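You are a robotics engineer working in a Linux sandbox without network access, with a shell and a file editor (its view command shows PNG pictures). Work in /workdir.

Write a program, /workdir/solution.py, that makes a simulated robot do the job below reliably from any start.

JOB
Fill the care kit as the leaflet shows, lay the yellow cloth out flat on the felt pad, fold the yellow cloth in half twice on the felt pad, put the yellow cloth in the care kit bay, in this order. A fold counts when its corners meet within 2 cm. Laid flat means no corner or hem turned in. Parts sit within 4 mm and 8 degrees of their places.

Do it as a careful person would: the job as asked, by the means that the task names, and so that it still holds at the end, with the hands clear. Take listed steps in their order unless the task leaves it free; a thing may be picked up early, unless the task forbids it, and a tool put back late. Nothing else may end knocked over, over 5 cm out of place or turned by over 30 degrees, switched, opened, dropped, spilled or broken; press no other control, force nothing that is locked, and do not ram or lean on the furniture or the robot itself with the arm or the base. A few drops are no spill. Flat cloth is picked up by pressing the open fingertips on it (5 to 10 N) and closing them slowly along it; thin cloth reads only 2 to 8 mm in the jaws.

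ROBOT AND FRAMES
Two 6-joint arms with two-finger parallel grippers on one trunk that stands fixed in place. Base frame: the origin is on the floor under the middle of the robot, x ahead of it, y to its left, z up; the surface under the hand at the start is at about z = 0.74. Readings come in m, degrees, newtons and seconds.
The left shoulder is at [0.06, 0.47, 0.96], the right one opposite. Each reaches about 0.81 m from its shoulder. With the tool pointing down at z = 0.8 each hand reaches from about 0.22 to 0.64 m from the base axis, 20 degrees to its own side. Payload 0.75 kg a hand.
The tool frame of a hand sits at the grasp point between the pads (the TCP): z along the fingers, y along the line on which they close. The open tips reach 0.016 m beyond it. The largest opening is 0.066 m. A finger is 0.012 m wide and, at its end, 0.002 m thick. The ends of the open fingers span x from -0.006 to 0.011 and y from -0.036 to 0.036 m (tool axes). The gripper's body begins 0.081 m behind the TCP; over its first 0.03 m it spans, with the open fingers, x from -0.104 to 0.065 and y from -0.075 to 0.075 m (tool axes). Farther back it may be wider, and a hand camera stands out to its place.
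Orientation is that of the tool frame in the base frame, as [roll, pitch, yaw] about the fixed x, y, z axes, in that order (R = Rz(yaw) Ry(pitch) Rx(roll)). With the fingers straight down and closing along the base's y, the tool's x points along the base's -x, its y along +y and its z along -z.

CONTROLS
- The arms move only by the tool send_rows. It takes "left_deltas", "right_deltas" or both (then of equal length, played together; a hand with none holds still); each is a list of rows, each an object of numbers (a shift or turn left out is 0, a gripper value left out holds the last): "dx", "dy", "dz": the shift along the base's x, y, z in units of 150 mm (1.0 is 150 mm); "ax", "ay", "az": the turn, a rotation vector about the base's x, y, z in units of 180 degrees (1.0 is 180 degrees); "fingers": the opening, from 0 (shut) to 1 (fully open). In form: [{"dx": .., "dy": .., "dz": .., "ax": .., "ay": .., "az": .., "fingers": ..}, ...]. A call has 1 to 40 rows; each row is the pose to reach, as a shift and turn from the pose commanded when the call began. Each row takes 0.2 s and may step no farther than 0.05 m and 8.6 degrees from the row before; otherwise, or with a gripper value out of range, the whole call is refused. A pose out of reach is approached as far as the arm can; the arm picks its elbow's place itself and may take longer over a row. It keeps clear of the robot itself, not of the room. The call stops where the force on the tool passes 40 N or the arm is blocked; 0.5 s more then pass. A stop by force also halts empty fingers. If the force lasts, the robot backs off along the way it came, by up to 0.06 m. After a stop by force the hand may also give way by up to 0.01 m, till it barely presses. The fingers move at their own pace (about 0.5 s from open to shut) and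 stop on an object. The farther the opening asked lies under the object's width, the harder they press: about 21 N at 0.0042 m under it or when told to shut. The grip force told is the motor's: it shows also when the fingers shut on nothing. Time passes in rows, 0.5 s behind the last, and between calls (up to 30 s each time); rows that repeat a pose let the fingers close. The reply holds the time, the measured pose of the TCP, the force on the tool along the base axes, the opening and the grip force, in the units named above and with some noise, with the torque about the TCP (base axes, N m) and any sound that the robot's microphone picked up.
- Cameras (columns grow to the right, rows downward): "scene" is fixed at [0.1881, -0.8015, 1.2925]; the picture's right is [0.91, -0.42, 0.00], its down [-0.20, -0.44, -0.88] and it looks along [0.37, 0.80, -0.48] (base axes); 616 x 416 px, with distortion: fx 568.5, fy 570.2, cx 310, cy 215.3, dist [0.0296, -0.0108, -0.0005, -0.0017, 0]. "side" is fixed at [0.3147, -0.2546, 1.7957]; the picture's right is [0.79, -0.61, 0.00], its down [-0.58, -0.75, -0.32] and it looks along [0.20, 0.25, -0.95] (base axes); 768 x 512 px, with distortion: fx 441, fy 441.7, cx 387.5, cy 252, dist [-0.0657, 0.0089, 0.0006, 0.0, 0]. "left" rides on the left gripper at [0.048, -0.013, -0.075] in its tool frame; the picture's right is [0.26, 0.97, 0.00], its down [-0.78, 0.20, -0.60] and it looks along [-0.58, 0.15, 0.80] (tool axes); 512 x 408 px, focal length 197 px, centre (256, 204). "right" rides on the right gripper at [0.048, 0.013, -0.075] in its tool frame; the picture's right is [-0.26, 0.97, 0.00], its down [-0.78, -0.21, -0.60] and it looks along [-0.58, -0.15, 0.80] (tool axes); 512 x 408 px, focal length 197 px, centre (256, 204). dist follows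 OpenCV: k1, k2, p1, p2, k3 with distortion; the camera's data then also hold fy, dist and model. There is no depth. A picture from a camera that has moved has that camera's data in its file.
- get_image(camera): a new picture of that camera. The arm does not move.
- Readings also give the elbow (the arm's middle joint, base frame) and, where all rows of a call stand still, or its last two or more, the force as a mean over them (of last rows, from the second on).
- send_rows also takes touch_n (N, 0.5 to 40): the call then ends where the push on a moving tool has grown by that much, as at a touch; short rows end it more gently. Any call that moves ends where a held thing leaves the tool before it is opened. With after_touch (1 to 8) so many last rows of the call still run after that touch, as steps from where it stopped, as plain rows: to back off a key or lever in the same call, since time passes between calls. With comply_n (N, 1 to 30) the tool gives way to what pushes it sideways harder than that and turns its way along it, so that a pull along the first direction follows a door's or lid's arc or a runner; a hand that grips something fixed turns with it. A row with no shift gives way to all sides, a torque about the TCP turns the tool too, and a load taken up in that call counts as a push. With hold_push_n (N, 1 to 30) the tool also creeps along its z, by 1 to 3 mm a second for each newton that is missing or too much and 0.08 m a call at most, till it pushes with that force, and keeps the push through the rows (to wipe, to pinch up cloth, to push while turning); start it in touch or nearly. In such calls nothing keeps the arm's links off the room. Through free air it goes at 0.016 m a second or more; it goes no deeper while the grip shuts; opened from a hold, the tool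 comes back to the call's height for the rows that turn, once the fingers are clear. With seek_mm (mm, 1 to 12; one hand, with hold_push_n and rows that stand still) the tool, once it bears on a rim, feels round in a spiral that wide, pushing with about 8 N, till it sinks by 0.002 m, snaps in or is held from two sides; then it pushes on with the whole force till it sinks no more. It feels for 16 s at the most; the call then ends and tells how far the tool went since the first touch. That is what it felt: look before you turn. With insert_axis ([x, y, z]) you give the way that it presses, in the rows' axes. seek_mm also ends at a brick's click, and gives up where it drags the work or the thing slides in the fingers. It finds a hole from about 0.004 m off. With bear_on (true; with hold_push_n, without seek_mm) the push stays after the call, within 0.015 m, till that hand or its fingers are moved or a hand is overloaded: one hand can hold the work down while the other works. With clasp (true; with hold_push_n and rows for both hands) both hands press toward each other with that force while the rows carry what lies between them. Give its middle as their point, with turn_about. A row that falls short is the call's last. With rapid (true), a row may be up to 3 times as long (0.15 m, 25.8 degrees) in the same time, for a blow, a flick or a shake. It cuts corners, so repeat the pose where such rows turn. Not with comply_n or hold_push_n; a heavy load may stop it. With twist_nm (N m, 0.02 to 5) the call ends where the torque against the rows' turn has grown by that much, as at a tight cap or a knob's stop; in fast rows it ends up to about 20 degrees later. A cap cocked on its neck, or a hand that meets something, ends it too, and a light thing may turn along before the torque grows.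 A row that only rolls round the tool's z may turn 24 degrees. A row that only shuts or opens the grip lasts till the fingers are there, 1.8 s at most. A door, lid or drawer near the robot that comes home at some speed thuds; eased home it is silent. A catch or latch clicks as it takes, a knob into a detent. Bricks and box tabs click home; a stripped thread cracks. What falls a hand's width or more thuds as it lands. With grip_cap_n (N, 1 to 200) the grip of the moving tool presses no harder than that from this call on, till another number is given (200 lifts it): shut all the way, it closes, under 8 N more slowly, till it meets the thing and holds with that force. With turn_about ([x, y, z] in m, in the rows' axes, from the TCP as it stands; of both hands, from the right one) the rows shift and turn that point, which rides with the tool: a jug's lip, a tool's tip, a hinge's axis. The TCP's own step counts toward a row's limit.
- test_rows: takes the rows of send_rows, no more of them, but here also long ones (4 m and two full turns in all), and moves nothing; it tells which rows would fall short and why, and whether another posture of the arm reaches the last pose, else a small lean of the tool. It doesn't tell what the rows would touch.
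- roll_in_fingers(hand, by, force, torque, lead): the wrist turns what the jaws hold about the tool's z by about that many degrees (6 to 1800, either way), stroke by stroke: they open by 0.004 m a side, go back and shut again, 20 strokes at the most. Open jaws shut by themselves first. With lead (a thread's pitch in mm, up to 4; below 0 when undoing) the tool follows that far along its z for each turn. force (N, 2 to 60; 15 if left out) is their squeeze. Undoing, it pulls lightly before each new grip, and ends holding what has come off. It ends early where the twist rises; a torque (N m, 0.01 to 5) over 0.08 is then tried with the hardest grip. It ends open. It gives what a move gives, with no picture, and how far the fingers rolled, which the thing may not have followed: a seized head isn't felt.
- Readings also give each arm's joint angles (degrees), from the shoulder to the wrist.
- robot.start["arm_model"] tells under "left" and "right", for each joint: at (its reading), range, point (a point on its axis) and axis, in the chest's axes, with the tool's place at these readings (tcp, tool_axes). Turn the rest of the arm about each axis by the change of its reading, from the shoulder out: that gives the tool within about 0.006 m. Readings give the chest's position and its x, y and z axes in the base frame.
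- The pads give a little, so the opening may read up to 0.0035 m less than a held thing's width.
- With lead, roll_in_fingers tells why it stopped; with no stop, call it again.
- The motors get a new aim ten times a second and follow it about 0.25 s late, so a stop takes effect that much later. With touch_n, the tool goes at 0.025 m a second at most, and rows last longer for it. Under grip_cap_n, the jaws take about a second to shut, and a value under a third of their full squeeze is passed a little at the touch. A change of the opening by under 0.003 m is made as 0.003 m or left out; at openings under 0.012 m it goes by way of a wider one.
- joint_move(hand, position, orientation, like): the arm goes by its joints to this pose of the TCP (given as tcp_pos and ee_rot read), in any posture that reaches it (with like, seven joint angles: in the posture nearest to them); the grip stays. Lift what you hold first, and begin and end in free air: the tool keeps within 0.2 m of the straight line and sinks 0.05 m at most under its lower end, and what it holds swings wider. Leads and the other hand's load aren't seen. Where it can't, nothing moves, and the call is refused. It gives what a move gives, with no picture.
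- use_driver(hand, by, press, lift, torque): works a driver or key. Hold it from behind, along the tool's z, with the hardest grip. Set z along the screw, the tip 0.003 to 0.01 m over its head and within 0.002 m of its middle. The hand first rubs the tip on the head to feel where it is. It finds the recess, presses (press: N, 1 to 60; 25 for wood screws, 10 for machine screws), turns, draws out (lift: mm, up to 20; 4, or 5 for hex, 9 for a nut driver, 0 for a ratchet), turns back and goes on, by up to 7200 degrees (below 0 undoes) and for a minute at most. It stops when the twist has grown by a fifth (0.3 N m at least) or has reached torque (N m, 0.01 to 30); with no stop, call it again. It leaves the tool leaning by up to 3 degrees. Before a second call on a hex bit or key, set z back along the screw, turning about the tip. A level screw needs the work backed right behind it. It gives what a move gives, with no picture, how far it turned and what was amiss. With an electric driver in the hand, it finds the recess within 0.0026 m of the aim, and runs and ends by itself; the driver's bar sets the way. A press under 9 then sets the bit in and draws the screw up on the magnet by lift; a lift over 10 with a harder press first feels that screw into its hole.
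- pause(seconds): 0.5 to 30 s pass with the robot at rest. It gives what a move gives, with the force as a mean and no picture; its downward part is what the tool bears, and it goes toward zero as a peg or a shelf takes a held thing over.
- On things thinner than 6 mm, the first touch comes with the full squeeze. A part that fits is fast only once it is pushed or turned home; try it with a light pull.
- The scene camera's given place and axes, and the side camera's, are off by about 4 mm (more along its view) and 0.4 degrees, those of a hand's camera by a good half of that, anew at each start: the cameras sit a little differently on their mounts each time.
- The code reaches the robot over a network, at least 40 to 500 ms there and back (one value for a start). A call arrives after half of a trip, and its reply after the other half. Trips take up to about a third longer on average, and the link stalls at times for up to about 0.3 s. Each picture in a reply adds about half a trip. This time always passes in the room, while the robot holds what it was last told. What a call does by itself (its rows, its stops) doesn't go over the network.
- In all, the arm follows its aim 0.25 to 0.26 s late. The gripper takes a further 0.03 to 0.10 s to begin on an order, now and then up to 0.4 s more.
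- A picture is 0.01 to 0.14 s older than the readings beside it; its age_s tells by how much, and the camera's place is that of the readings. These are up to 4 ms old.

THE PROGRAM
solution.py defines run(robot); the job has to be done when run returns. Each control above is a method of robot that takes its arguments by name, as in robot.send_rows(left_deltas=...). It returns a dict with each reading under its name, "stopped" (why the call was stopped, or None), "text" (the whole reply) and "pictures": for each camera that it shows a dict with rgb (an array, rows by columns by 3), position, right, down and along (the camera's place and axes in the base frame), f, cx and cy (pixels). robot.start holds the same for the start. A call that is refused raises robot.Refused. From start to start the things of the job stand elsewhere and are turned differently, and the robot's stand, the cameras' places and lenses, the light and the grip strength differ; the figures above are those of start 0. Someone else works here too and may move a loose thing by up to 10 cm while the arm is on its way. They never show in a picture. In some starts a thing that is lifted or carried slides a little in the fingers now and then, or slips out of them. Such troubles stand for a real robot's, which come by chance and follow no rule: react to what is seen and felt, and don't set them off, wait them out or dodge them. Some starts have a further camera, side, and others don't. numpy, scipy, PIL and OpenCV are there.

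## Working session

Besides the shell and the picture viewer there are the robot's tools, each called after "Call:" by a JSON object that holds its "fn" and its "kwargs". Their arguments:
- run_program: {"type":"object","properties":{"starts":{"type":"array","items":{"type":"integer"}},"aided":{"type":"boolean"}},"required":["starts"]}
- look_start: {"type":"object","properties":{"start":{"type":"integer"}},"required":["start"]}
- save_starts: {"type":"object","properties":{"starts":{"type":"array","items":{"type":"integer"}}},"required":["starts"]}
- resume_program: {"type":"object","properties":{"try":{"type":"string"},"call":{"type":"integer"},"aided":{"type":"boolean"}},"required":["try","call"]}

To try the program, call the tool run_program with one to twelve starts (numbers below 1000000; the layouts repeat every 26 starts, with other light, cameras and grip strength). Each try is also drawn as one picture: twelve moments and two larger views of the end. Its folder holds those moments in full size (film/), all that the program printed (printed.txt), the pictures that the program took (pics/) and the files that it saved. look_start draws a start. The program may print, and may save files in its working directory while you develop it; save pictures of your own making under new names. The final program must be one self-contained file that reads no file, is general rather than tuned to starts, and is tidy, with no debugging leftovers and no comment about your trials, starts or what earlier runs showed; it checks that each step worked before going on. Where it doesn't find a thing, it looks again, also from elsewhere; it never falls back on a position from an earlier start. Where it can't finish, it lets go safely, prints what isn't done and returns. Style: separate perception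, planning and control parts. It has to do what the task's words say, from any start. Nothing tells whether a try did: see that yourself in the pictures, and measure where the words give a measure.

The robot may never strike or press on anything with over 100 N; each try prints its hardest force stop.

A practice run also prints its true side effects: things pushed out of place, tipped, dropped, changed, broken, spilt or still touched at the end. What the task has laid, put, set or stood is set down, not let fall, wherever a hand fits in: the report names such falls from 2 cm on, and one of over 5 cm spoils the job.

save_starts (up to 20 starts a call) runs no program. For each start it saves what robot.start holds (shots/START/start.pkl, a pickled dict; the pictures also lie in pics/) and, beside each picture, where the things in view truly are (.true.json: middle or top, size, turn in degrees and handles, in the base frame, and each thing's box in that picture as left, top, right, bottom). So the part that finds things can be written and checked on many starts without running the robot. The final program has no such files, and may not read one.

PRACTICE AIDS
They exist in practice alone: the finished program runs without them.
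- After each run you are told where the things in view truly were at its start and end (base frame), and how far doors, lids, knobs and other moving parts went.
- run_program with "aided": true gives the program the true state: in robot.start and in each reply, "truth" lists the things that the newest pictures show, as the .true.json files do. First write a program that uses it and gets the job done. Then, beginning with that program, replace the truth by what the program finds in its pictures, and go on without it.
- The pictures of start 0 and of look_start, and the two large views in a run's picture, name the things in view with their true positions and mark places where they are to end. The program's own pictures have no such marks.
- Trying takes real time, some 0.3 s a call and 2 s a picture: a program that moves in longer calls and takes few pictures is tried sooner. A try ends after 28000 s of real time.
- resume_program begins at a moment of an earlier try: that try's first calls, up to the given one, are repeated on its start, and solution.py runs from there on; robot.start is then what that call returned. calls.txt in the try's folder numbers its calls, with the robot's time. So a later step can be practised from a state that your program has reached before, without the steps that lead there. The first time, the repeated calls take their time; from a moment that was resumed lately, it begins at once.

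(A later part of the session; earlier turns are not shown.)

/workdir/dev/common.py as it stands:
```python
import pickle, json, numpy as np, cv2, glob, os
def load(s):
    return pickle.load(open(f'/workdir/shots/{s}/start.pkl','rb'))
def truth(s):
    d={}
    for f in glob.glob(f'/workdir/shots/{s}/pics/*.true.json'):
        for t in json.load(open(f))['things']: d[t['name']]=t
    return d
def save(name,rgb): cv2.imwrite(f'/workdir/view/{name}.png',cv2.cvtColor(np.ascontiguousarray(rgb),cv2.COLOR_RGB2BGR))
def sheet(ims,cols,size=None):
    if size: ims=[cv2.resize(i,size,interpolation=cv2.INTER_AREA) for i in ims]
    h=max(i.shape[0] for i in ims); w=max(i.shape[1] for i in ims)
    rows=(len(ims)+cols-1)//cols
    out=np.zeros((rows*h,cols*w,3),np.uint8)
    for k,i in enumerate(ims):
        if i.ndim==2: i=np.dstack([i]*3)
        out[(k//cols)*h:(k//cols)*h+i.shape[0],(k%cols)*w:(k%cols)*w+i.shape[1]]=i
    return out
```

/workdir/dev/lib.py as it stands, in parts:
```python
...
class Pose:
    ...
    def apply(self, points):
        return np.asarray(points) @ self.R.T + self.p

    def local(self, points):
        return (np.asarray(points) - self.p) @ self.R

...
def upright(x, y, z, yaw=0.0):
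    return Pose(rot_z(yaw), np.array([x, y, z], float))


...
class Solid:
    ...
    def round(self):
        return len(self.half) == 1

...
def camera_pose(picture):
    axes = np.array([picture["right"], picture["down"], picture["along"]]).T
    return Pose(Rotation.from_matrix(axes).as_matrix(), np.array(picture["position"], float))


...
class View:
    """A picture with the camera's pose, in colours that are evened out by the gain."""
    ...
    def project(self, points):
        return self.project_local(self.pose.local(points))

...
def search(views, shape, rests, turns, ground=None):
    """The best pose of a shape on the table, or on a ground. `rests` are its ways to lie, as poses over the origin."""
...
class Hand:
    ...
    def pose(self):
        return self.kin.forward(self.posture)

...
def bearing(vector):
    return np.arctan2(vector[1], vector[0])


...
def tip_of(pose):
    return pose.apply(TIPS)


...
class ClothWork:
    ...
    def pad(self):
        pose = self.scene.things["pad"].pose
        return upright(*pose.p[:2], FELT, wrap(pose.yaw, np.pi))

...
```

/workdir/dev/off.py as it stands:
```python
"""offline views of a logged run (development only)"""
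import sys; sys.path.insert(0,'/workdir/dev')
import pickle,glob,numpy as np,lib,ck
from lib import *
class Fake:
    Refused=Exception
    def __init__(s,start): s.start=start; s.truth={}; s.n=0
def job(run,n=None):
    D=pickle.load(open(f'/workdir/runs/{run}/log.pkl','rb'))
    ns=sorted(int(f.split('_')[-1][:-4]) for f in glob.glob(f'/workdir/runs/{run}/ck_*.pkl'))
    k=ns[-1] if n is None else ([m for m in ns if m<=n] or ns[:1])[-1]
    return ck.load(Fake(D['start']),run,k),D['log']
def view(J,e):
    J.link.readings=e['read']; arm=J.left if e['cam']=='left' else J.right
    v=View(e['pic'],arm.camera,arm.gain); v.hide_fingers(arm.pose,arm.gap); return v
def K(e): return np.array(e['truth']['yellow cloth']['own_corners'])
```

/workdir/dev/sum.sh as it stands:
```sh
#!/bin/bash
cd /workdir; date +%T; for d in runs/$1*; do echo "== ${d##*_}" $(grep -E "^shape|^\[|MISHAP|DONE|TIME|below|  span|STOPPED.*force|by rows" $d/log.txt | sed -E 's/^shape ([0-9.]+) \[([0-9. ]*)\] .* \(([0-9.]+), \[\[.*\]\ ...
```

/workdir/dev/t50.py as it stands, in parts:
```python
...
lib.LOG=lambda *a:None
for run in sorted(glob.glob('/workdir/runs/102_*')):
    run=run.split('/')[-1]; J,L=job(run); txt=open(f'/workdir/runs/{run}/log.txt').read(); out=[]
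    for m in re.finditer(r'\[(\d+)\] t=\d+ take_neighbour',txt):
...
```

```bash
cd /workdir/dev; ./sum.sh 113 70 | sed -E 's/[0-9]+:(small|bees|round|cork|cream|orange|red|black|inspect)[a-z ]* //g' | cut -c1-1900; grep -h "PARTS\|FILLED\|NOT SEATED\|stands" ../runs/113_start{52,54,60,70,73}/log.txt | cut -c1-300
```

```text
09:32:50
== start52 MISHAP the beeswax tin doesn't go into its pocket <0.2 40,89,181> 418:lo 431:apex .243 453:nb .202 473:flat .202 <0.9 229,236,386> 488:slide <0.92 227,238,386> 513:flat .209 <0.95 238,259,386> 529:slide <0.95 236,258,384> 555:flat .205 <0.94 235,256,385> 571:slide <0.96 236,257,384> 598:flat TIME (0.82,[216,231,248,261,315,358])
== start53 <0.2 40,89,181> 36:lo 50:apex .223 71:nb .188 91:flat .205 <0.95 255,261,375> 107:slide <0.94 253,260,374> 131:flat .205 <0.97 259,260,377> 147:slide <0.96 258,263,378> 158:fold_once 174:lower_hem below ([13,106,-3],1.3,[-27,-11,-11],[-20,-3,-11]) below ([22,-117,-3],1.1,[4,-1,-4],[-1,-2,-4]) 180:lower_hem below ([16,109,-3],1.8,[-22,-15,-9],[-16,-3,-9]) below ([26,-126,-3],0.9,[9,-8,-4],[0,-1,-4]) MISHAP the lower corners don't lie open 185:put_down <0.47 34,82,266> 203:lo 216:apex .307 236:nb .198 255:flat .222 <0.97 264,266,378> 271:slide <0.96 264,265,376> 282:slide <0.97 265,266,377> 292:slide <0.97 263,268,378> 302:fold_once 318:lower_hem below ([44,137,-3],2.1,[-4,-5,-9],[-7,2,-9]) below ([19,-107,-3],1.9,[1,15,-4],[5,-4,-4]) <0.49 7,30,269> 337:fold_again MISHAP the edge of the cloth can't be taken up 362:put_down <0.49 9,30,277> 368:fold_again MISHAP the edge of the cloth can't be taken up 393:put_down <0.5 9,35,280> 399:fold_again MISHAP the edge of the cloth can't be taken up 425:put_down <0.51 13,36,280> 431:fold_again MISHAP the edge of the cloth can't be taken up 457:put_down <0.51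 15,34,278> 463:fold_again MISHAP the edge of the cloth can't be taken up 487:put_down <0.52 13,36,277> 493:fold_again <0.36 24,38,190> 518:lo TIME (0.34,[13,33,44,150,172,184])
== start54 MISHAP stopped in row 6 (right hand): the held thing left the tool refused: it found no way there; nothing moved [ 27. -0. 139 <0.2 40,89,181> 333:lo 346:apex .272 367:nb .199 386:flat .209 <0.97 239,262,384> 401:slide <0.87 221,239,370> 418:lo 434:apex .21 452:nb .246 472:apex .186 491:nb TIME (0.73,[180,239,241,257,319,326])
== start56 <0.2 40,89,181> 36:lo 49:apex .27 71:nb .189 91:nb .231 (right hand): the force on the tool passed its limit 118:flat .213 <0.74 130,247,368> 141:lo 155:apex .238 174:nb .28 195:flat .214 <0.95 254,262,385> 211:slide <0.95 254,262,385> 237:flat .199 <0.93 233,265,384> 253:slide <0.79 197,233,349> 271:lo 286:apex .248 308:nb .201 328:flat .2 <0.88 201,249,377> 344:slide <0.89 201,249,377> 367:flat .208 TIME (0.93,[205,262,272,274,331,381])
== start57 <0.2 40,89,181> 36:lo 50:apex .289 73:nb .198 92:nb .226 111:flat .208 <0.75 125,235,377> 134:lo 148:apex .24 168:nb .22 187:flat .202 <0.96 234,269,388> 202:slide <0.98 238,270,389> 226:flat .202 <0.98 254,269,388> 242:slide <0.99 253,271,390> 265:flat .196 <0.98 260,268,387> 281:slide <0.99 268,273,388> 292:slide <0.99 269,270,387> 302:slide <0.99 268,271,388> 314:fold_once 331:lower_hem below ([21,110,-3],0.4,[-4,-3,-17],[-16,-12,-17]) below ([35,-165,-3],1,[-2,-18,-10],[-8,3,-10]) 337:lower_hem below ([27,124,-3],0.5,[-2,-3,-14],[-9,-10,-14]) below ([22,-149,-3],0.5,[0,-5,-7],[-2,-1,-7]) <0.44 7,12,273> 356:fold_again <0.24 10,13,15> 372:stow MISHAP the cloth can't be carried there 380:put_down <0.25 11,13,18> 386:stow MISHAP the edge of the cloth can't be taken up 412:put_down <0.24 11,14,28> 416:stow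 MISHAP the cloth can't be carried there 424:put_down <0.24 11,14,29> 430:stow MISHAP the cloth can't be carried there 454:put_down <0.25 10,15,31> 460:stow MISHAP the edge of the cloth can't be taken up 486:put_down TIME (0.24,[11,16,20,37,38,49])
== start58 <0.2 40,89,181> 36:lo 49:apex .306 72:nb .203 90:nb .216 108:flat .205 <0.79 131,247,374> 131:lo 145:apex .252 164:nb .245 184:flat .208 <0.97 260,272,387> 200:slide <0.96 263,263,384> 210:fold_once 235:lower_hem below ([6,122,-3],0.3,[-6,1,-10],[-4,4,-10]) below ([24,-162,-3],0.3,[-5,-12,-9],[-7,-4,-9]) <0.49 9,12,273> 254:fold_again <0.34 6,8,177> 278:lo 293:apex .275 315:nb .199 333:flat .203 <0.95 239,262,385> 349:slide <0.96 238,269,387> 374:flat .213 <0.97 261,267,386> 391:slide <0.94 209,252,385> 401:slide TIME (0.98,[248,269,272,272,364,385])
== start60 STOPPED stopped (right hand): the force on the tool passed its limit MISHAP stopped (right hand): the force on the tool passed its limit at refused: it found no way there; nothing moved [ 51. 2. 140 <0.2 40,89,181> 278:lo 291:apex .289 315:nb .208 336:nb .222 355:flat .206 <0.73 123,235,381> 378:lo 393:apex .203 418:nb .127 436:flat .232 <0.94 259,264,385> 452:slide <0.97 262,271,385> 463:slide <0.97 265,269,384> 475:slide <0.97 267,268,386> 485:fold_once MISHAP the cloth is no longer where it was 488:put_down <0.97 267,268,386> 494:fold_once MISHAP the cloth is no longer where it was 497:put_down <0.97 267,268,386> 505:fold_once MISHAP the cloth is no longer where it was 508:put_down <0.97 267,268,386> 516:fold_once MISHAP the cloth is no longer where it was 519:put_down <0.97 267,268,386> 527:fold_once MISHAP the cloth is no longer where it was 530:put_down <0.97 267,268,386> 538:fold_once MISHAP the cloth is no longer where it was 541:put_down <0.97 267,268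,386> 549:fold_once MISHAP the cloth is no longer where it was 552:put_down <0.97 267,268,386> 560:fold_once MISHAP the cloth is no longer where it was 563:put_down <0.97 267,268,386> 571:fold_once MISHAP the cloth is no longer where it was 574:put_down <0.97 267,268,386> 582:fold_once MISHAP the cloth is no longer where it was 585:put_down <0.97 267,268,386> 593:fold_once MISHAP the cloth is no longer where it was 596:put_down <0.97 267,268,386> 604:fold_once MISHAP the cloth is no longer where it was 607:put_down <0.97 267,268,386> 615:fold_once MISHAP the cloth is no longer where it was 618:put_down <0.97 267,268,386> 626:fold_once MISHAP the cloth is no longer where it was 629:put_down <0.97 267,268,386> 637:fold_once MISHAP the cloth is no longer where it was 640:put_down <0.97 267,268,386> 648:fold_once MISHAP the cloth is no longer where it was 651:put_down <0.97 267,268,386> 659:fold_once MISHA
== start62 <0.2 40,89,181> 37:lo 50:apex .285 73:nb .212 93:nb .207 114:flat .225 <0.72 150,233,383> 138:lo 153:apex .293 175:nb .18 195:nb .215 214:flat .191 <0.66 147,239,370> 237:lo 250:apex .298 274:nb .156 293:flat .221 <0.89 221,252,386> 309:slide <0.89 220,251,385> 333:flat TIME (0.75,[204,220,237,270,292,357])
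== start65 <0.2 40,89,181> 38:lo 51:apex .241 72:nb .199 93:flat .211 <0.92 223,263,383> 109:slide <0.98 259,268,386> 120:slide <0.98 251,265,383> 131:slide <0.98 261,268,384> 141:fold_once 157:lower_hem below ([13,126,-3],0.4,[4,-3,-4],[2,-3,-4]) below ([34,-163,-3],1.3,[11,-18,-4],[-2,-4,-4]) <0.51 18,20,275> 176:fold_again MISHAP the edge of the cloth can't be taken up 203:put_down <0.5 6,22,279> 209:fold_again <0.33 17,28,195> 235:lo 249:apex .278 271:nb .202 291:flat .211 <0.96 260,265,386> 307:slide <0.97 261,264,385> 319:slide <0.96 256,262,383> 330:slide <0.99 265,266,387> 341:slide <0.97 256,261,382> 352:fold_once MISHAP the cloth is no longer where it was 355:put_down <0.97 256,261,382> 361:fold_once MISHAP the cloth is no longer where it was 364:put_down <0.97 256,261,382> 370:fold_once MISHAP the cloth is no longer where it was 373:put_down <0.97 256,261,382> 379:fold_once MISHAP the cloth is no longer where it was 382:put_down <0.97 256,261,382> 403:flat .206 <0.97 261,265,384> 419:slide <0.98 262,265,384> 432:slide <0.96 255,263,383> 442:slide <0.99 264,266,386> 452:slide <0.98 256,263,385> 477:flat .212 TIME (0.97,[263,265,267,270,369,383])
== start68 <0.2 40,89,181> 38:lo 51:apex .302 73:nb .213 94:flat .217 <0.97 264,271,384> 110:slide <0.98 268,270,386> 123:fold_once MISHAP the cloth is no longer where it was 126:put_down <0.98 268,270,386> 134:fold_once MISHAP the cloth is no longer where it was 137:put_down <0.98 268,270,386> 145:fold_once MISHAP the cloth is no longer where it was 148:put_down <0.98 268,270,386> 156:fold_once MISHAP the cloth is no longer where it was 159:put_down <0.98 268,270,386> 167:fold_once MISHAP the cloth is no longer where it was 170:put_down <0.98 268,270,386> 178:fold_once MISHAP the cloth is no longer where it was 181:put_down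 <0.98 268,270,386> 189:fold_once MISHAP the cloth is no longer where it was 192:put_down <0.98 268,270,386> 200:fold_once MISHAP the cloth is no longer where it was 203:put_down <0.98 268,270,386> 211:fold_once MISHAP the cloth is no longer where it was 214:put_down <0.98 268,270,386> 222:fold_once MISHAP the cloth is no longer where it was 225:put_down <0.98 268,270,386> 233:fold_once MISHAP the cloth is no longer where it was 236:put_down <0.98 268,270,386> 244:fold_once MISHAP the cloth is no longer where it was 247:put_down <0.98 268,270,386> 255:fold_once MISHAP the cloth is no longer where it was 258:put_down <0.98 268,270,386> 266:fold_once MISHAP the cloth is no longer where it was 269:put_down <0.98 268,270,386> 277:fold_once MISHAP the cloth is no longer where it was 280:put_down <0.98 268,270,386> 288:fold_once MISHAP the cloth is no longer where it was 291:put_down <0.98 268,270,386> 299:fold_once MISHAP the cloth is no longer where it was 302:put_down <0.98 268,270,386> 310:fold_once MISHAP the cloth is no longer where it was 313:put_down <0.98 268,270,386> 321:fold_once MISHAP the cloth is no longer where it was 324:put_down <0.98 268,270,386> 332:fold_once MISHAP the cloth is no longer where it was 335:put_down <0.98 268,270,386> 34
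== start70 MISHAP the beeswax tin doesn't go into its pocket MISHAP the round wax dauber is no longer where it was <0.2 40,89,181> 373:lo 388:apex .252 409:nb .185 428:flat .216 <0.9 235,240,382> 444:slide <0.89 235,240,382> 469:flat .209 <0.91 235,242,384> 485:slide <0.9 234,242,383> 509:flat .203 <0.91 237,244,381> 525:slide <0.91 237,244,381> 548:flat .203 TIME (0.9,[237,242,254,274,339,372])
== start73 MISHAP the tray is not in the fingers STOPPED stopped (right hand): the force on the tool passed its limit MISHAP stopped (right hand): the force on the tool passed its limit at MISHAP the beeswax tin doesn't go into its pocket <0.2 40,89,181> 428:lo 441:apex .274 464:nb .195 485:flat .213 <0.98 268,272,390> 501:slide <0.98 254,269,387> 514:slide <0.98 262,270,388> 524:slide <0.98 253,269,388> 534:fold_once 558:lower_hem below ([19,119,-3],1.1,[-3,-4,-4],[-10,3,-4]) below ([15,-152,-3],0.5,[-2,-2,-4],[-5,-4,-4]) <0.44 30,36,276> 576:fold_again <0.33 26,37,224> 619:lo by rows refused: it found no way there; nothing moved [ 69. 51. 32 635:apex TIME (0.19,[35,101,109,111,143,163])
   stands beeswax tin 0.40 87
   stands beeswax tin 0.36 53
   stands beeswax tin 0.59 54
   stands cream filler stick 0.54 52
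   stands orange filler stick 0.57 49
   stands small oil bottle 0.58 52
PARTS [([1, -1, 0], 0, 0), ([1, -1, 0], 0, 0), ([-1, -2, 0], 0, 0), ([-1, -1, 0], 0, -1), ([1, -2, 0], 0, 0), ([0, 0, 0], 0, -1), ([0, -2, 0], 0, 0), ([1, -1, 0], 0, -2)]
FILLED 588.0 []
PARTS [([1, -1, 0], 0, 0), ([1, -1, 0], 0, 0), ([-1, -2, 0], 0, 0), ([-1, -1, 0], 0, -1), ([1, -2, 0], 0, 0), ([0, 0, 0], 0, -1), ([0, -2, 0], 0, 0), ([1, -1, 0], 0, -2)]
PARTS [([1, 2, 0], 0, 0), ([1, 1, 0], 0, 0), ([0, 0, 0], 0, 0), ([1, 1, 0], 0, 1), ([0, 0, 0], 0, 0), ([0, 1, 0], 0, 0), ([0, 1, 0], 0, 0), ([1, 0, 0], 0, 0)]
FILLED 564.1 []
PARTS [([1, 2, 0], 0, 0), ([1, 1, 0], 0, 0), ([0, 0, 0], 0, 0), ([1, 1, 0], 0, 1), ([0, 1, 0], 0, 1), ([0, 1, 0], 0, 0), ([0, 1, 0], 0, 0), ([1, 0, 0], 0, 0)]
PARTS [([-1, 2, 0], 0, 0), ([0, 1, 0], 0, 0), ([0, 0, 0], 0, 0), ([0, 0, 0], 0, 0), ([-1, 0, 0], 0, 0), ([0, 1, 0], 0, 1), ([-1, 1, 0], 0, 0), ([1, 0, 0], 0, 1)]
FILLED 358.1 []
PARTS [([-1, 2, 0], 0, 0), ([0, 1, 0], 0, 0), ([0, 0, 0], 0, 0), ([0, 0, 0], 0, 0), ([-1, 0, 0], 0, 0), ([0, 1, 0], 0, 1), ([-1, 1, 0], 0, 0), ([1, 0, 0], 0, 1)]
PARTS [([1, -1, 0], 0, 0), ([1, 1, 0], 0, 0), ([0, 0, 0], 0, 0), ([0, 0, 0], 0, 0), ([1, -1, 0], 0, 0), ([1, 1, 0], 0, 0), ([1, 0, 0], 0, 0), ([1, 0, 0], 0, 1)]
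FILLED 582.7 []
PARTS [([1, -1, 0], 0, 0), ([1, 1, 0], 0, 0), ([0, 0, 0], 0, 0), ([0, 0, 0], 0, 0), ([1, -1, 0], 0, 0), ([1, 1, 0], 0, 0), ([1, 0, 0], 0, 0), ([1, 0, 0], 0, 1)]
PARTS [([-1, 1, 0], 0, 0), ([-1, 1, 0], 0, 0), ([-1, 1, 0], 0, 0), ([0, 0, 0], 0, -1), ([0, 1, 0], 0, 0), ([0, 1, 0], 0, -4), ([0, 0, 0], 0, 1), ([-1, 0, 0], 0, 0)]
FILLED 634.9 []
PARTS [([0, 0, 0], 0, 0), ([-1, 0, 0], 0, 0), ([-1, 0, 0], 0, 0), ([-1, 0, 0], 0, -1), ([1, 0, 0], 0, 0), ([0, 0, 0], 0, -4), ([0, 0, 0], 0, 0), ([-1, -1, 0], 0, 0)]
```

```bash
cd /workdir/dev; cat raw.py; awk '/\[123\]/,/\[134\]/' ../runs/113_start68/log.txt | cut -c1-250; echo; awk '/\[352\]/,/\[361\]/' ../runs/113_start65/log.txt | cut -c1-250; echo; for s in 53 57 58 65 73; do echo == $s; grep -A14 "fold_again" ../runs/113_start$s/log.txt | grep -v "^ck\|^--" | head -16 | cut -c1-260; done
```

```text
"""raw pictures by call number or tag: raw.py run sel,sel cols [width]"""
import sys; from common import *
runs=sorted(glob.glob('/workdir/runs/*'))[-1:] if sys.argv[1]=='last' else sum([sorted(glob.glob(f"/workdir/runs/{r}"+("" if "start" in r else "*"))) for r in sys.argv[1].split(',')],[])
w=int(sys.argv[4]) if len(sys.argv)>4 else 400; ims=[]
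for r in runs:
  for e in pickle.load(open(r+'/log.pkl','rb'))['log']:
    if str(e['n']) in sys.argv[2].split(',') or e['tag'] in sys.argv[2].split(','):
        im=e['pic']['rgb']
        if os.environ.get('CROP'): im=eval('im['+os.environ['CROP']+']')
        im=cv2.resize(im,(w,w*im.shape[0]//im.shape[1]),interpolation=cv2.INTER_AREA); cv2.putText(im,f"{os.path.basename(r).replace('start','')} {e['n']} {e['cam']} {e['tag']}",(4,14),0,.45,(255,0,0),1); ims.append(im)
h=max(i.shape[0] for i in ims); ims=[np.pad(i,((0,h-i.shape[0]),(0,0),(0,0))) for i in ims]
b=sheet(ims,int(sys.argv[3]))
if os.environ.get('ADD'):
    a=cv2.imread('/workdir/view/a.png')[...,::-1]; b=np.vstack([np.pad(i,((0,0),(0,max(a.shape[1],b.shape[1])-i.shape[1]),(0,0))) for i in (a,b)])
save('a',b)
[123] t=213 fold_once
  choose 3.8 [[57.0, 66.0, 48.0, 28.0, 29.0, -41.0], [23.0, 30.0, 111.0, -7.0, 39.0, -69.0]]
MISHAP the cloth is no longer where it was
[126] t=217 put_down
ck 127
shape 0.977 [283. 277.] [276, 276, 272, 271] 0.98 [0.4, 0.4, 0.4, 0.4] [[1, -6], [2, -9], [4, -9], [3, -4]] (0.98, [[0, 0, 0], [269, -27, -6], [241, -302, -6], [-31, -266, -4]], [268, 270, 274, 276, 384, 386])
[134] t=226 fold_once

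[352] t=682 fold_once
  choose 4.3 [[49.0, 67.0, 48.0, 38.0, 30.0, -56.0], [23.0, 39.0, 92.0, -3.0, 48.0, -72.0]]
MISHAP the cloth is no longer where it was
[355] t=687 put_down
ck 356
shape 0.979 [285. 279.] [266, 272, 258, 277] 0.97 [0.4, 0.7, 1.5, 0.5] [[2, -6], [6, -6], [8, 5], [5, -1]] (0.97, [[0, 0, 0], [24, 260, -1], [-228, 307, 4], [-260, 37, 0]], [256, 261, 263, 272, 361, 382])
[361] t=695 fold_once

== 53
[337] t=607 fold_again
  choose 0.4 [[51.0, 64.0, 42.0, -11.0, 67.0, 50.0]]
  scoop left 3 [0.2 1.3 3. ] gap 0.0022
  lifted 0.002
  scoop left 4 [0.3 3.  3. ] gap 0.0018
  lifted 0.0018
  scoop left 3 [-1.   1.1  3. ] gap 0.0044
  lifted 0.0018
MISHAP the edge of the cloth can't be taken up
[362] t=642 put_down
shape 0.502 [142. 287.] [140, 287, 139, 269] 0.96 [0.8, 0.5, 0.9, 1.8] [[-2, -2], [129, -15], [121, 1], [-18, -9]] (0.49, [[0, 0, 0], [28, 270, 6], [7, 255, 22], [-8, -5, 0]], [9, 30, 256, 261, 272, 277])
[368] t=648 fold_again
  choose 0.4 [[53.0, 63.0, 45.0, -13.0, 65.0, 53.0]]
  scoop left 3 [-1.   1.3  4.4] gap 0.0033
  lifted 0.002
  scoop left 5 [0.  3.4 3.2] gap 0.0018
== 57
[356] t=669 fold_again
  choose 0.2 [[50.0, 63.0, 45.0, -9.0, 68.0, 51.0]]
  scoop left 2 [-0.4 -0.3  2.9] gap 0.0077
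  lifted 0.0024
  leave [[-1.0, 1.0, 0.0]]
  snap [[475.0, 278.0, 754.0], [380.0, -470.0, 982.0]] [[435, 298, 769], [435, 310, 776], [422, 305, 751], [434, 309, 753]] 0.0026 0.0144
shape 0.246 [146. 147.] [145, 131, 120, 144] 0.9 [0.7, 0.8, 0.9, 0.4] [[-17, -130], [128, -128], [111, -7], [3, 8]] (0.24, [[0, 0, 0], [-3, 15, 2], [-5, 6, -7], [7, 11, -5]], [10, 13, 13, 13, 14, 15])
[372] t=694 stow
  stow left [[0.002, 0.293, 0.017], [-0.0, 0.14, 0.035], [0.0, 0.1, 0.045], [0.0, 0.02, 0.04], [0.0, -0.042, 0.025], [0.0, -0.042, 0.013]]
  choose 0.0 [[36.0, 49.0, 71.0, -3.0, 61.0, 38.0]]
  scoop left -3 [-2.5 -7.7  2.7] gap 0.0038
  lifted 0.0038
  no way {'left': array([ 0.46 , -0.139,  0.759])}
MISHAP the cloth can't be carried there
== 58
[254] t=498 fold_again
  choose 1.9 [[56.0, 65.0, 43.0, -26.0, 60.0, 65.0]]
   reg left tray r0 sup 0.78 n 43 chi 1.2
  scoop left 1 [-0.5 -0.3  5.7] gap 0.0024
  lifted 0.0022
  leave [[-1.0, -0.0, 0.0]]
  snap [[459.0, 243.0, 754.0], [380.0, -471.0, 982.0]] [[374, 86, 743], [419, 254, 765], [408, 254, 748], [412, 259, 748]] 0.0022 0.0146
shape 0.343 [189. 209.] [164, 140, 133, 211] 0.68 [1.1, 1.8, 0.7, 0.5] [[43, -36], [138, -118], [124, 22], [-4, 2]] (0.34, [[0, 0, 0], [42, 170, 10], [34, 168, 5], [38, 173, 4]], [6, 8, 10, 171, 175, 177])
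  choose 0.0 [[35.0, 39.0, 92.0, -0.0, 49.0, 39.0]]
  pinch left None [0, -36, -21] [-0.0, -2.0, 4.0] gap 0.0022
[278] t=542 take_lowest
lane [ 0.3  -0.02  0.74] 82 0.3
  tip [0.07 0.01 0.  ] 1.3 0.2
  choose 1.0 [[65.0, 54.0, 67.0, -1.0, 36.0, 3.0]]
== 65
[176] t=343 fold_again
  choose 1.3 [[49.0, 65.0, 42.0, -23.0, 61.0, 60.0]]
  scoop left 2 [-2.4 -2.5  5.5] gap 0.0015
  lifted 0.0015
  scoop left 2 [3.1 2.1 5. ] gap 0.0019
  lifted 0.0019
  scoop left 5 [-0.7  2.7  4.8] gap 0.0019
  lifted 0.0019
MISHAP the edge of the cloth can't be taken up
[203] t=388 put_down
shape 0.516 [146. 291.] [134, 293, 121, 283] 0.95 [0.5, 0.4, 0.7, 2.6] [[3, -5], [132, -7], [132, 11], [12, -1]] (0.5, [[0, 0, 0], [-10, 276, 0], [-23, 259, 6], [-4, -3, 3]], [6, 22, 260, 263, 276, 279])
[209] t=395 fold_again
  choose 1.4 [[50.0, 66.0, 41.0, -23.0, 61.0, 61.0]]
   reg left tray r0 sup 0.74 n 81 chi 0.6
  scoop left 5 [-0.4  2.7  5.4] gap 0.0024
  lifted 0.0024
== 73
[576] t=971 fold_again
  choose 0.0 [[46.0, 58.0, 54.0, -3.0, 68.0, 47.0]]
  scoop left 1 [1.7 2.3 2.6] gap 0.002
  lifted 0.002
   reg left tray r0 sup 0.77 n 66 chi 0.4
  scoop left 3 [1.7 4.  2.5] gap 0.0017
  lifted 0.0017
   reg left tray r0 sup 0.36 n 31 chi 1.1
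  scoop left 6 [0.2 7.2 2.3] gap 0.0022
  lifted 0.0022
  leave [[-0.0, -0.0, 1.0]]
  snap [[456.0, 327.0, 755.0], [379.0, -470.0, 982.0]] [[420, 325, 753], [428, 347, 744], [392, 130, 744], [452, 335, 766]] 0.0022 0.0129
shape 0.327 [157. 251.] [132, 174, 122, 220] 0.65 [1.1, inf, 0.5, 2.0] [[-4, -1], [116, 55], [101, 9], [1, -2]] (0.33, [[0, 0, 0], [8, 23, -9], [-28, -194, -9], [30, 20, 21]], [26, 37, 42, 196, 220, 224])
  choose 0.1 [[20.0, 39.0, 92.0, -2.0, 50.0, -63.0]]
```

```bash
cd /workdir/dev; cat > shows.py <<'EOF'
"""shows.py run_start[:from-to],... cols [size]"""
import glob,cv2,sys
from common import save,sheet
ims=[]; size=int(sys.argv[3]) if len(sys.argv)>3 else 200
for a in sys.argv[1].split(','):
    run,_,rng=a.partition(':'); lo,hi=map(int,rng.split('-')) if rng else (0,9999)
    for f in sorted(glob.glob(f"/workdir/runs/{run.replace('_','_start')}/show_*.png")):
        if lo<=int(f[-8:-4])<=hi:
            im=cv2.resize(cv2.imread(f)[...,::-1].copy(),(size,size),interpolation=cv2.INTER_AREA); cv2.putText(im,run,(2,size-4),0,.45,(255,255,255),1); ims.append(im)
print(len(ims)); save('a',sheet(ims,int(sys.argv[2])))
EOF
python shows.py 113_52:455-600,113_70:410-560,113_56:72-381,113_54:370-420,113_57:75-135,113_62:75-140 9 210
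```

```text
38
```

View /workdir/view/a.png

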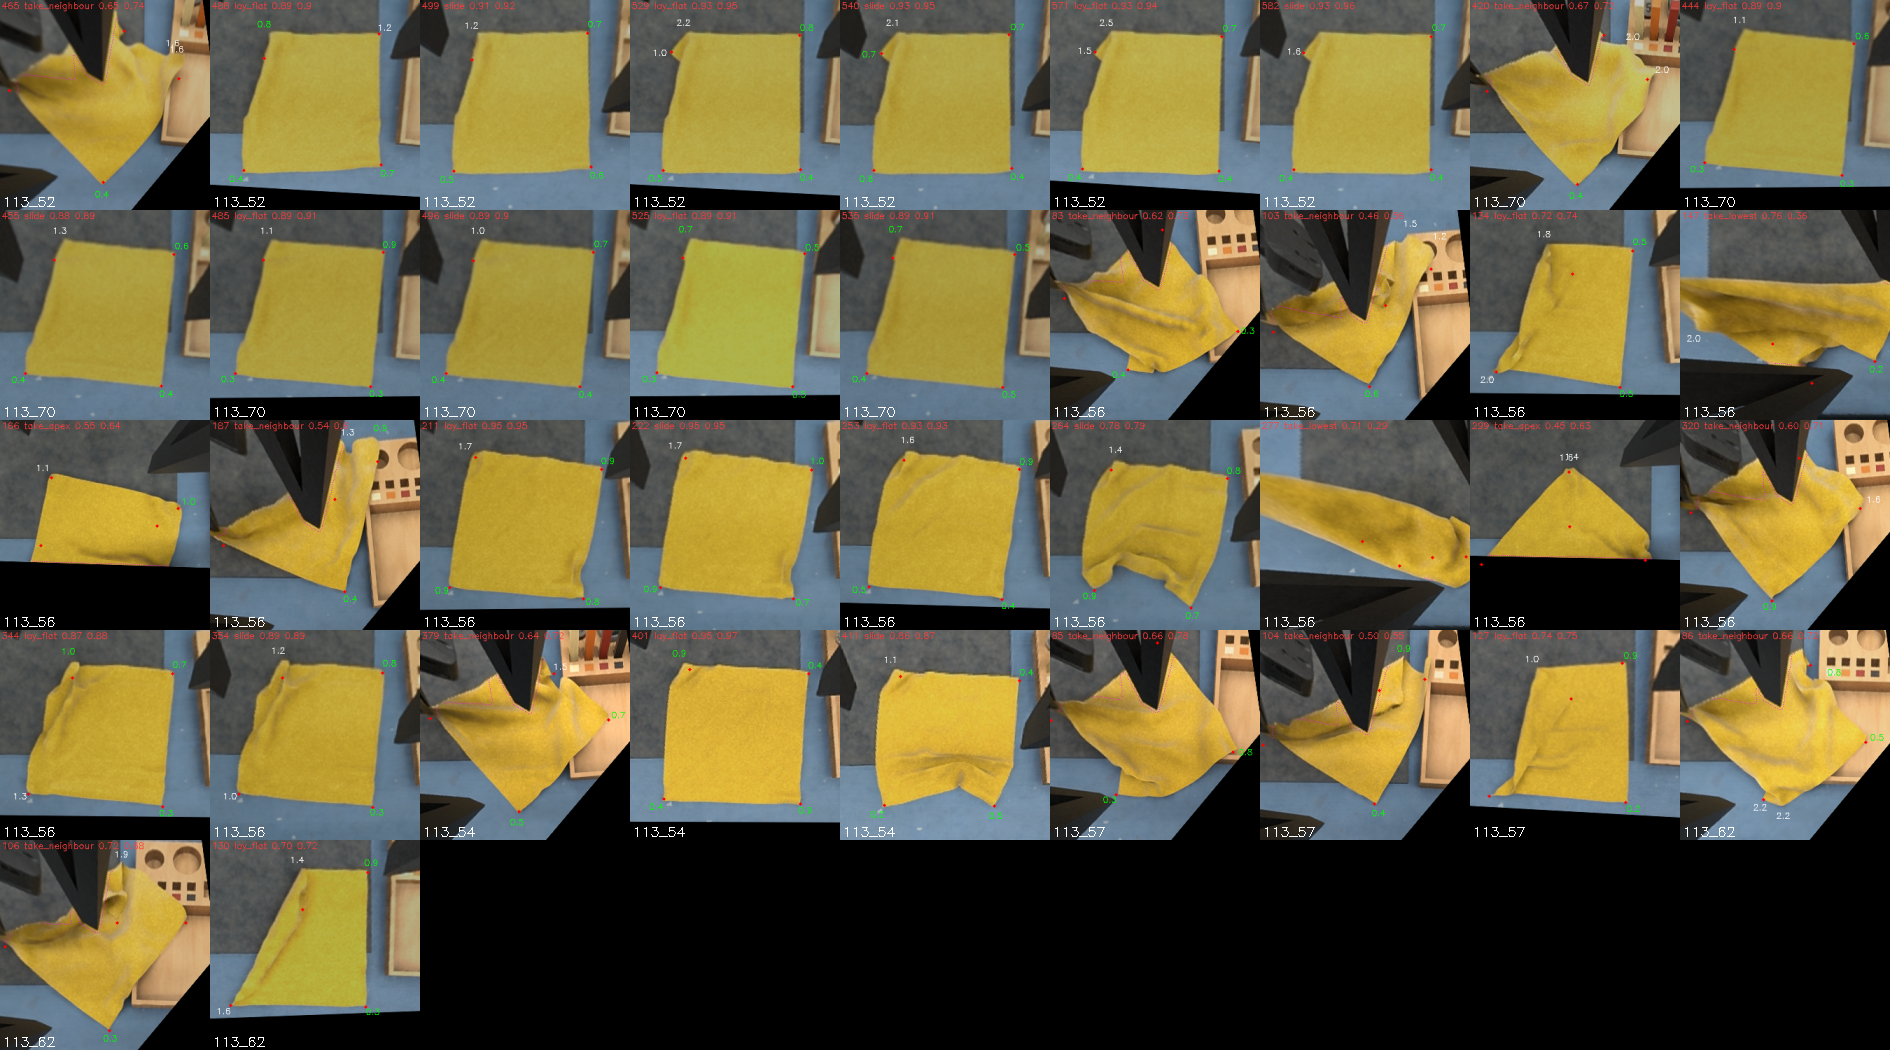

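```bash
cd /workdir/dev; awk '/\[401\]/,/\[418\]/' ../runs/113_start54/log.txt | cut -c1-200 | head -8; awk '/\[253\]/,/\[271\]/' ../runs/113_start56/log.txt | cut -c1-200 | head -5; cat > t53.py <<'EOF'
from off import *
from common import save,sheet
import re
lib.LOG=lambda *a:None; ims=[]
for run in sorted(glob.glob('/workdir/runs/102_*')+glob.glob('/workdir/runs/101_*')):
    run=run.split('/')[-1]; J,L=job(run); txt=open(f'/workdir/runs/{run}/log.txt').read()
    for m in re.finditer(r'\[(\d+)\] t=\d+ lay_flat',txt):
        n=int(m[1]); es=[e for e in L if n<e['n']<n+12 and e['tag']=='hang']
        if not es: continue
        e=es[0]; J.link.readings=e['read']; l,r=tip_of(J.left.pose),tip_of(J.right.pose); f=upright(*((l+r)/2),bearing(l-r)-np.pi/2)
        k=f.local(K(e)); k=k[np.lexsort((k[:,1],k[:,2]>-.1))]
        low=k[k[:,2]<-.1]; low=low[np.argsort(low[:,1])]
        sh=re.search(r'shape (\S+)',txt[m.end():])
        print(run,n,'span',round(np.linalg.norm(l-r),3),'low R,L',(low*1000).round().astype(int).tolist(),'->',sh and sh[1],'Ltool',J.left.pose.R[:,2].round(2),J.left.pose.R[:,1].round(2),'Rtool',J.right.pose.R[:,2].round(2),J.right.pose.R[:,1].round(2))
        v=View(e['pic'],camera_pose(e['pic']),np.ones(3)); c=v.project(f.apply([0,0,-.1])).astype(int); im=np.pad(e['pic']['rgb'],((150,150),(150,150),(0,0)))[c[1]+50:c[1]+250,c[0]+80:c[0]+220]
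        im=cv2.resize(im,None,fx=1.4,fy=1.4); cv2.putText(im,f"{run[2]}_{run[9:]} {sh and sh[1]}",(2,12),0,.45,(255,0,0),1); ims.append(im)
save('a',sheet(ims,9))
EOF
PYTHONPATH=.:$PYTHONPATH python t53.py
```

```text
[401] t=770 slide
  slide [0.309 0.225 0.744] [-0.074  0.     0.   ] -3
  choose 1.3 [[51.0, 23.0, 127.0, -25.0, 25.0, -102.0]]
ck 409
shape 0.86 [276. 280.] [262, 249, 277, 220] 0.87 [0.5, 0.4, 1.1, 0.2] [[-1, 1], [5, 2], [15, 11], [-2, 1]] (0.87, [[0, 0, 0], [9, 239, -9], [-250, 272, -9], [-251, 51, -12]], [221, 239, 256, 261, 321,
  choose 0.0 [[27.0, 24.0, 124.0, -3.0, 33.0, -49.0]]
  pinch left None [30, -11, -3] [1.0, -1.0, 0.0] gap 0.002
[418] t=808 take_lowest
[253] t=496 slide
  slide [0.313 0.212 0.744] [-0.07  0.    0.  ] -8
  choose 1.3 [[53.0, 24.0, 125.0, -29.0, 25.0, -97.0]]
ck 262
   reg left tray r0 sup 0.16 n 19 chi 1.6
101_start1 188 span 0.215 low R,L [[11, -118, -242], [0, 143, -216]] -> 0.976 Ltool [ 0.55 -0.06 -0.83] [0.78 0.38 0.49] Rtool [ 0.68  0.63 -0.37] [-0.7   0.72 -0.04]
101_start1 246 span 0.213 low R,L [[23, -128, -230], [26, 136, -218]] -> None Ltool [ 0.4  -0.29 -0.87] [0.88 0.38 0.28] Rtool [ 0.69  0.64 -0.34] [-0.69  0.72 -0.05]
101_start2 146 span 0.212 low R,L [[1, -100, -245], [-39, 93, -201]] -> 0.946 Ltool [ 0.42  0.02 -0.91] [0.89 0.2  0.41] Rtool [ 0.7   0.66 -0.27] [-0.67  0.74  0.07]
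101_start2 191 span 0.208 low R,L [[0, -152, -207], [2, 92, -211]] -> 0.956 Ltool [ 0.37 -0.15 -0.92] [0.89 0.32 0.32] Rtool [ 0.68  0.68 -0.27] [-0.69  0.72  0.07]
101_start2 237 span 0.207 low R,L [[14, -139, -213], [6, 95, -195]] -> None Ltool [ 0.37 -0.15 -0.92] [0.9  0.3  0.32] Rtool [ 0.68  0.67 -0.31] [-0.68  0.73  0.07]
101_start5 168 span 0.201 low R,L [[9, -40, -219]] -> 0.483 Ltool [ 0.51 -0.02 -0.86] [0.83 0.28 0.48] Rtool [ 0.74  0.64 -0.21] [-0.65  0.76  0.04]
101_start8 222 span 0.202 low R,L [[30, -129, -199], [-16, 119, -224]] -> 0.938 Ltool [ 0.49 -0.05 -0.87] [0.87 0.11 0.48] Rtool [ 0.77  0.59 -0.25] [-0.59  0.8   0.1 ]
102_start0 96 span 0.228 low R,L [[22, -138, -225], [-10, 94, -227]] -> 0.985 Ltool [ 0.43 -0.06 -0.9 ] [0.87 0.31 0.39] Rtool [ 0.74  0.61 -0.28] [-0.67  0.71 -0.23]
102_start0 339 span 0.212 low R,L [[11, -169, -220], [2, 89, -248]] -> None Ltool [ 0.39 -0.31 -0.87] [-0.87  0.18 -0.46] Rtool [ 0.72  0.64 -0.27] [-0.65  0.76  0.07]
102_start10 138 span 0.215 low R,L [[5, -132, -224], [5, 133, -232]] -> 0.916 Ltool [ 0.43 -0.05 -0.9 ] [0.89 0.19 0.41] Rtool [ 0.7   0.66 -0.27] [-0.71  0.67 -0.22]
102_start10 221 span 0.2 low R,L [[-22, -111, -214], [-4, 122, -216]] -> None Ltool [ 0.5   0.02 -0.87] [0.87 0.04 0.5 ] Rtool [ 0.72  0.64 -0.25] [-0.65  0.76  0.08]
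102_start13 94 span 0.229 low R,L [[22, -138, -222], [-13, 122, -225]] -> 0.96 Ltool [ 0.7   0.01 -0.71] [0.71 0.12 0.7 ] Rtool [ 0.78  0.58 -0.24] [-0.63  0.74 -0.24]
102_start13 242 span 0.233 low R,L [[29, -148, -223], [-11, 106, -247]] -> 0.934 Ltool [ 0.66 -0.16 -0.73] [ 0.71 -0.16  0.68] Rtool [ 0.75  0.61 -0.25] [-0.66  0.7  -0.26]
102_start13 285 span 0.214 low R,L [[18, -153, -203], [13, 111, -243]] -> None Ltool [ 0.6  -0.29 -0.75] [0.79 0.35 0.5 ] Rtool [ 0.75  0.62 -0.24] [-0.64  0.77 -0.01]
102_start2 381 span 0.212 low R,L [[21, -128, -217], [48, 124, -186]] -> None Ltool [ 0.35 -0.13 -0.93] [-0.92  0.16 -0.37] Rtool [ 0.66  0.7  -0.27] [-0.73  0.68  0.01]
102_start3 94 span 0.223 low R,L [[19, -133, -229], [4, 136, -229]] -> 0.898 Ltool [ 0.46 -0.   -0.89] [0.87 0.23 0.44] Rtool [ 0.71  0.66 -0.23] [-0.67  0.55 -0.5 ]
102_start4 155 span 0.233 low R,L [[2, -106, -227], [-29, 147, -220]] -> 0.96 Ltool [ 0.51  0.03 -0.86] [0.82 0.28 0.49] Rtool [ 0.72  0.64 -0.27] [-0.69  0.68 -0.23]
102_start5 93 span 0.211 low R,L [[17, -102, -251], [-30, 125, -210]] -> 0.921 Ltool [ 0.54  0.11 -0.84] [0.83 0.09 0.54] Rtool [ 0.73  0.64 -0.24] [-0.65  0.55 -0.53]
102_start5 132 span 0.214 low R,L [[13, -104, -256], [-51, 126, -220]] -> 0.979 Ltool [ 0.46 -0.24 -0.85] [0.82 0.48 0.31] Rtool [ 0.7   0.66 -0.28] [-0.69  0.72 -0.03]
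102_start6 154 span 0.219 low R,L [[23, -126, -230], [-18, 103, -220]] -> 0.94 Ltool [ 0.54  0.   -0.84] [0.84 0.1  0.53] Rtool [ 0.72  0.59 -0.37] [-0.61  0.79  0.06]
102_start6 195 span 0.206 low R,L [[18, -145, -209], [20, 113, -219]] -> 0.969 Ltool [ 0.41 -0.26 -0.88] [0.85 0.47 0.25] Rtool [ 0.67  0.64 -0.38] [-0.7   0.71 -0.04]
102_start8 91 span 0.206 low R,L [[34, 84, -173]] -> 0.507 Ltool [ 0.41 -0.15 -0.9 ] [0.9  0.21 0.38] Rtool [ 0.76  0.58 -0.3 ] [-0.64  0.76 -0.14]
102_start8 170 span 0.214 low R,L [[19, -139, -127], [1, 94, -224]] -> 0.857 Ltool [ 0.44 -0.06 -0.9 ] [0.9  0.08 0.43] Rtool [ 0.76  0.6  -0.26] [-0.64  0.76 -0.13]
102_start8 211 span 0.219 low R,L [[20, -131, -212], [-1, 116, -246]] -> 0.877 Ltool [ 0.44 -0.18 -0.88] [0.88 0.3  0.37] Rtool [ 0.7   0.67 -0.24] [-0.67  0.74  0.07]
102_start8 296 span 0.211 low R,L [[33, -117, -247], [-7, 115, -228]] -> None Ltool [ 0.43 -0.01 -0.9 ] [0.9  0.1  0.43] Rtool [ 0.72  0.64 -0.27] [-0.69  0.68 -0.23]
```

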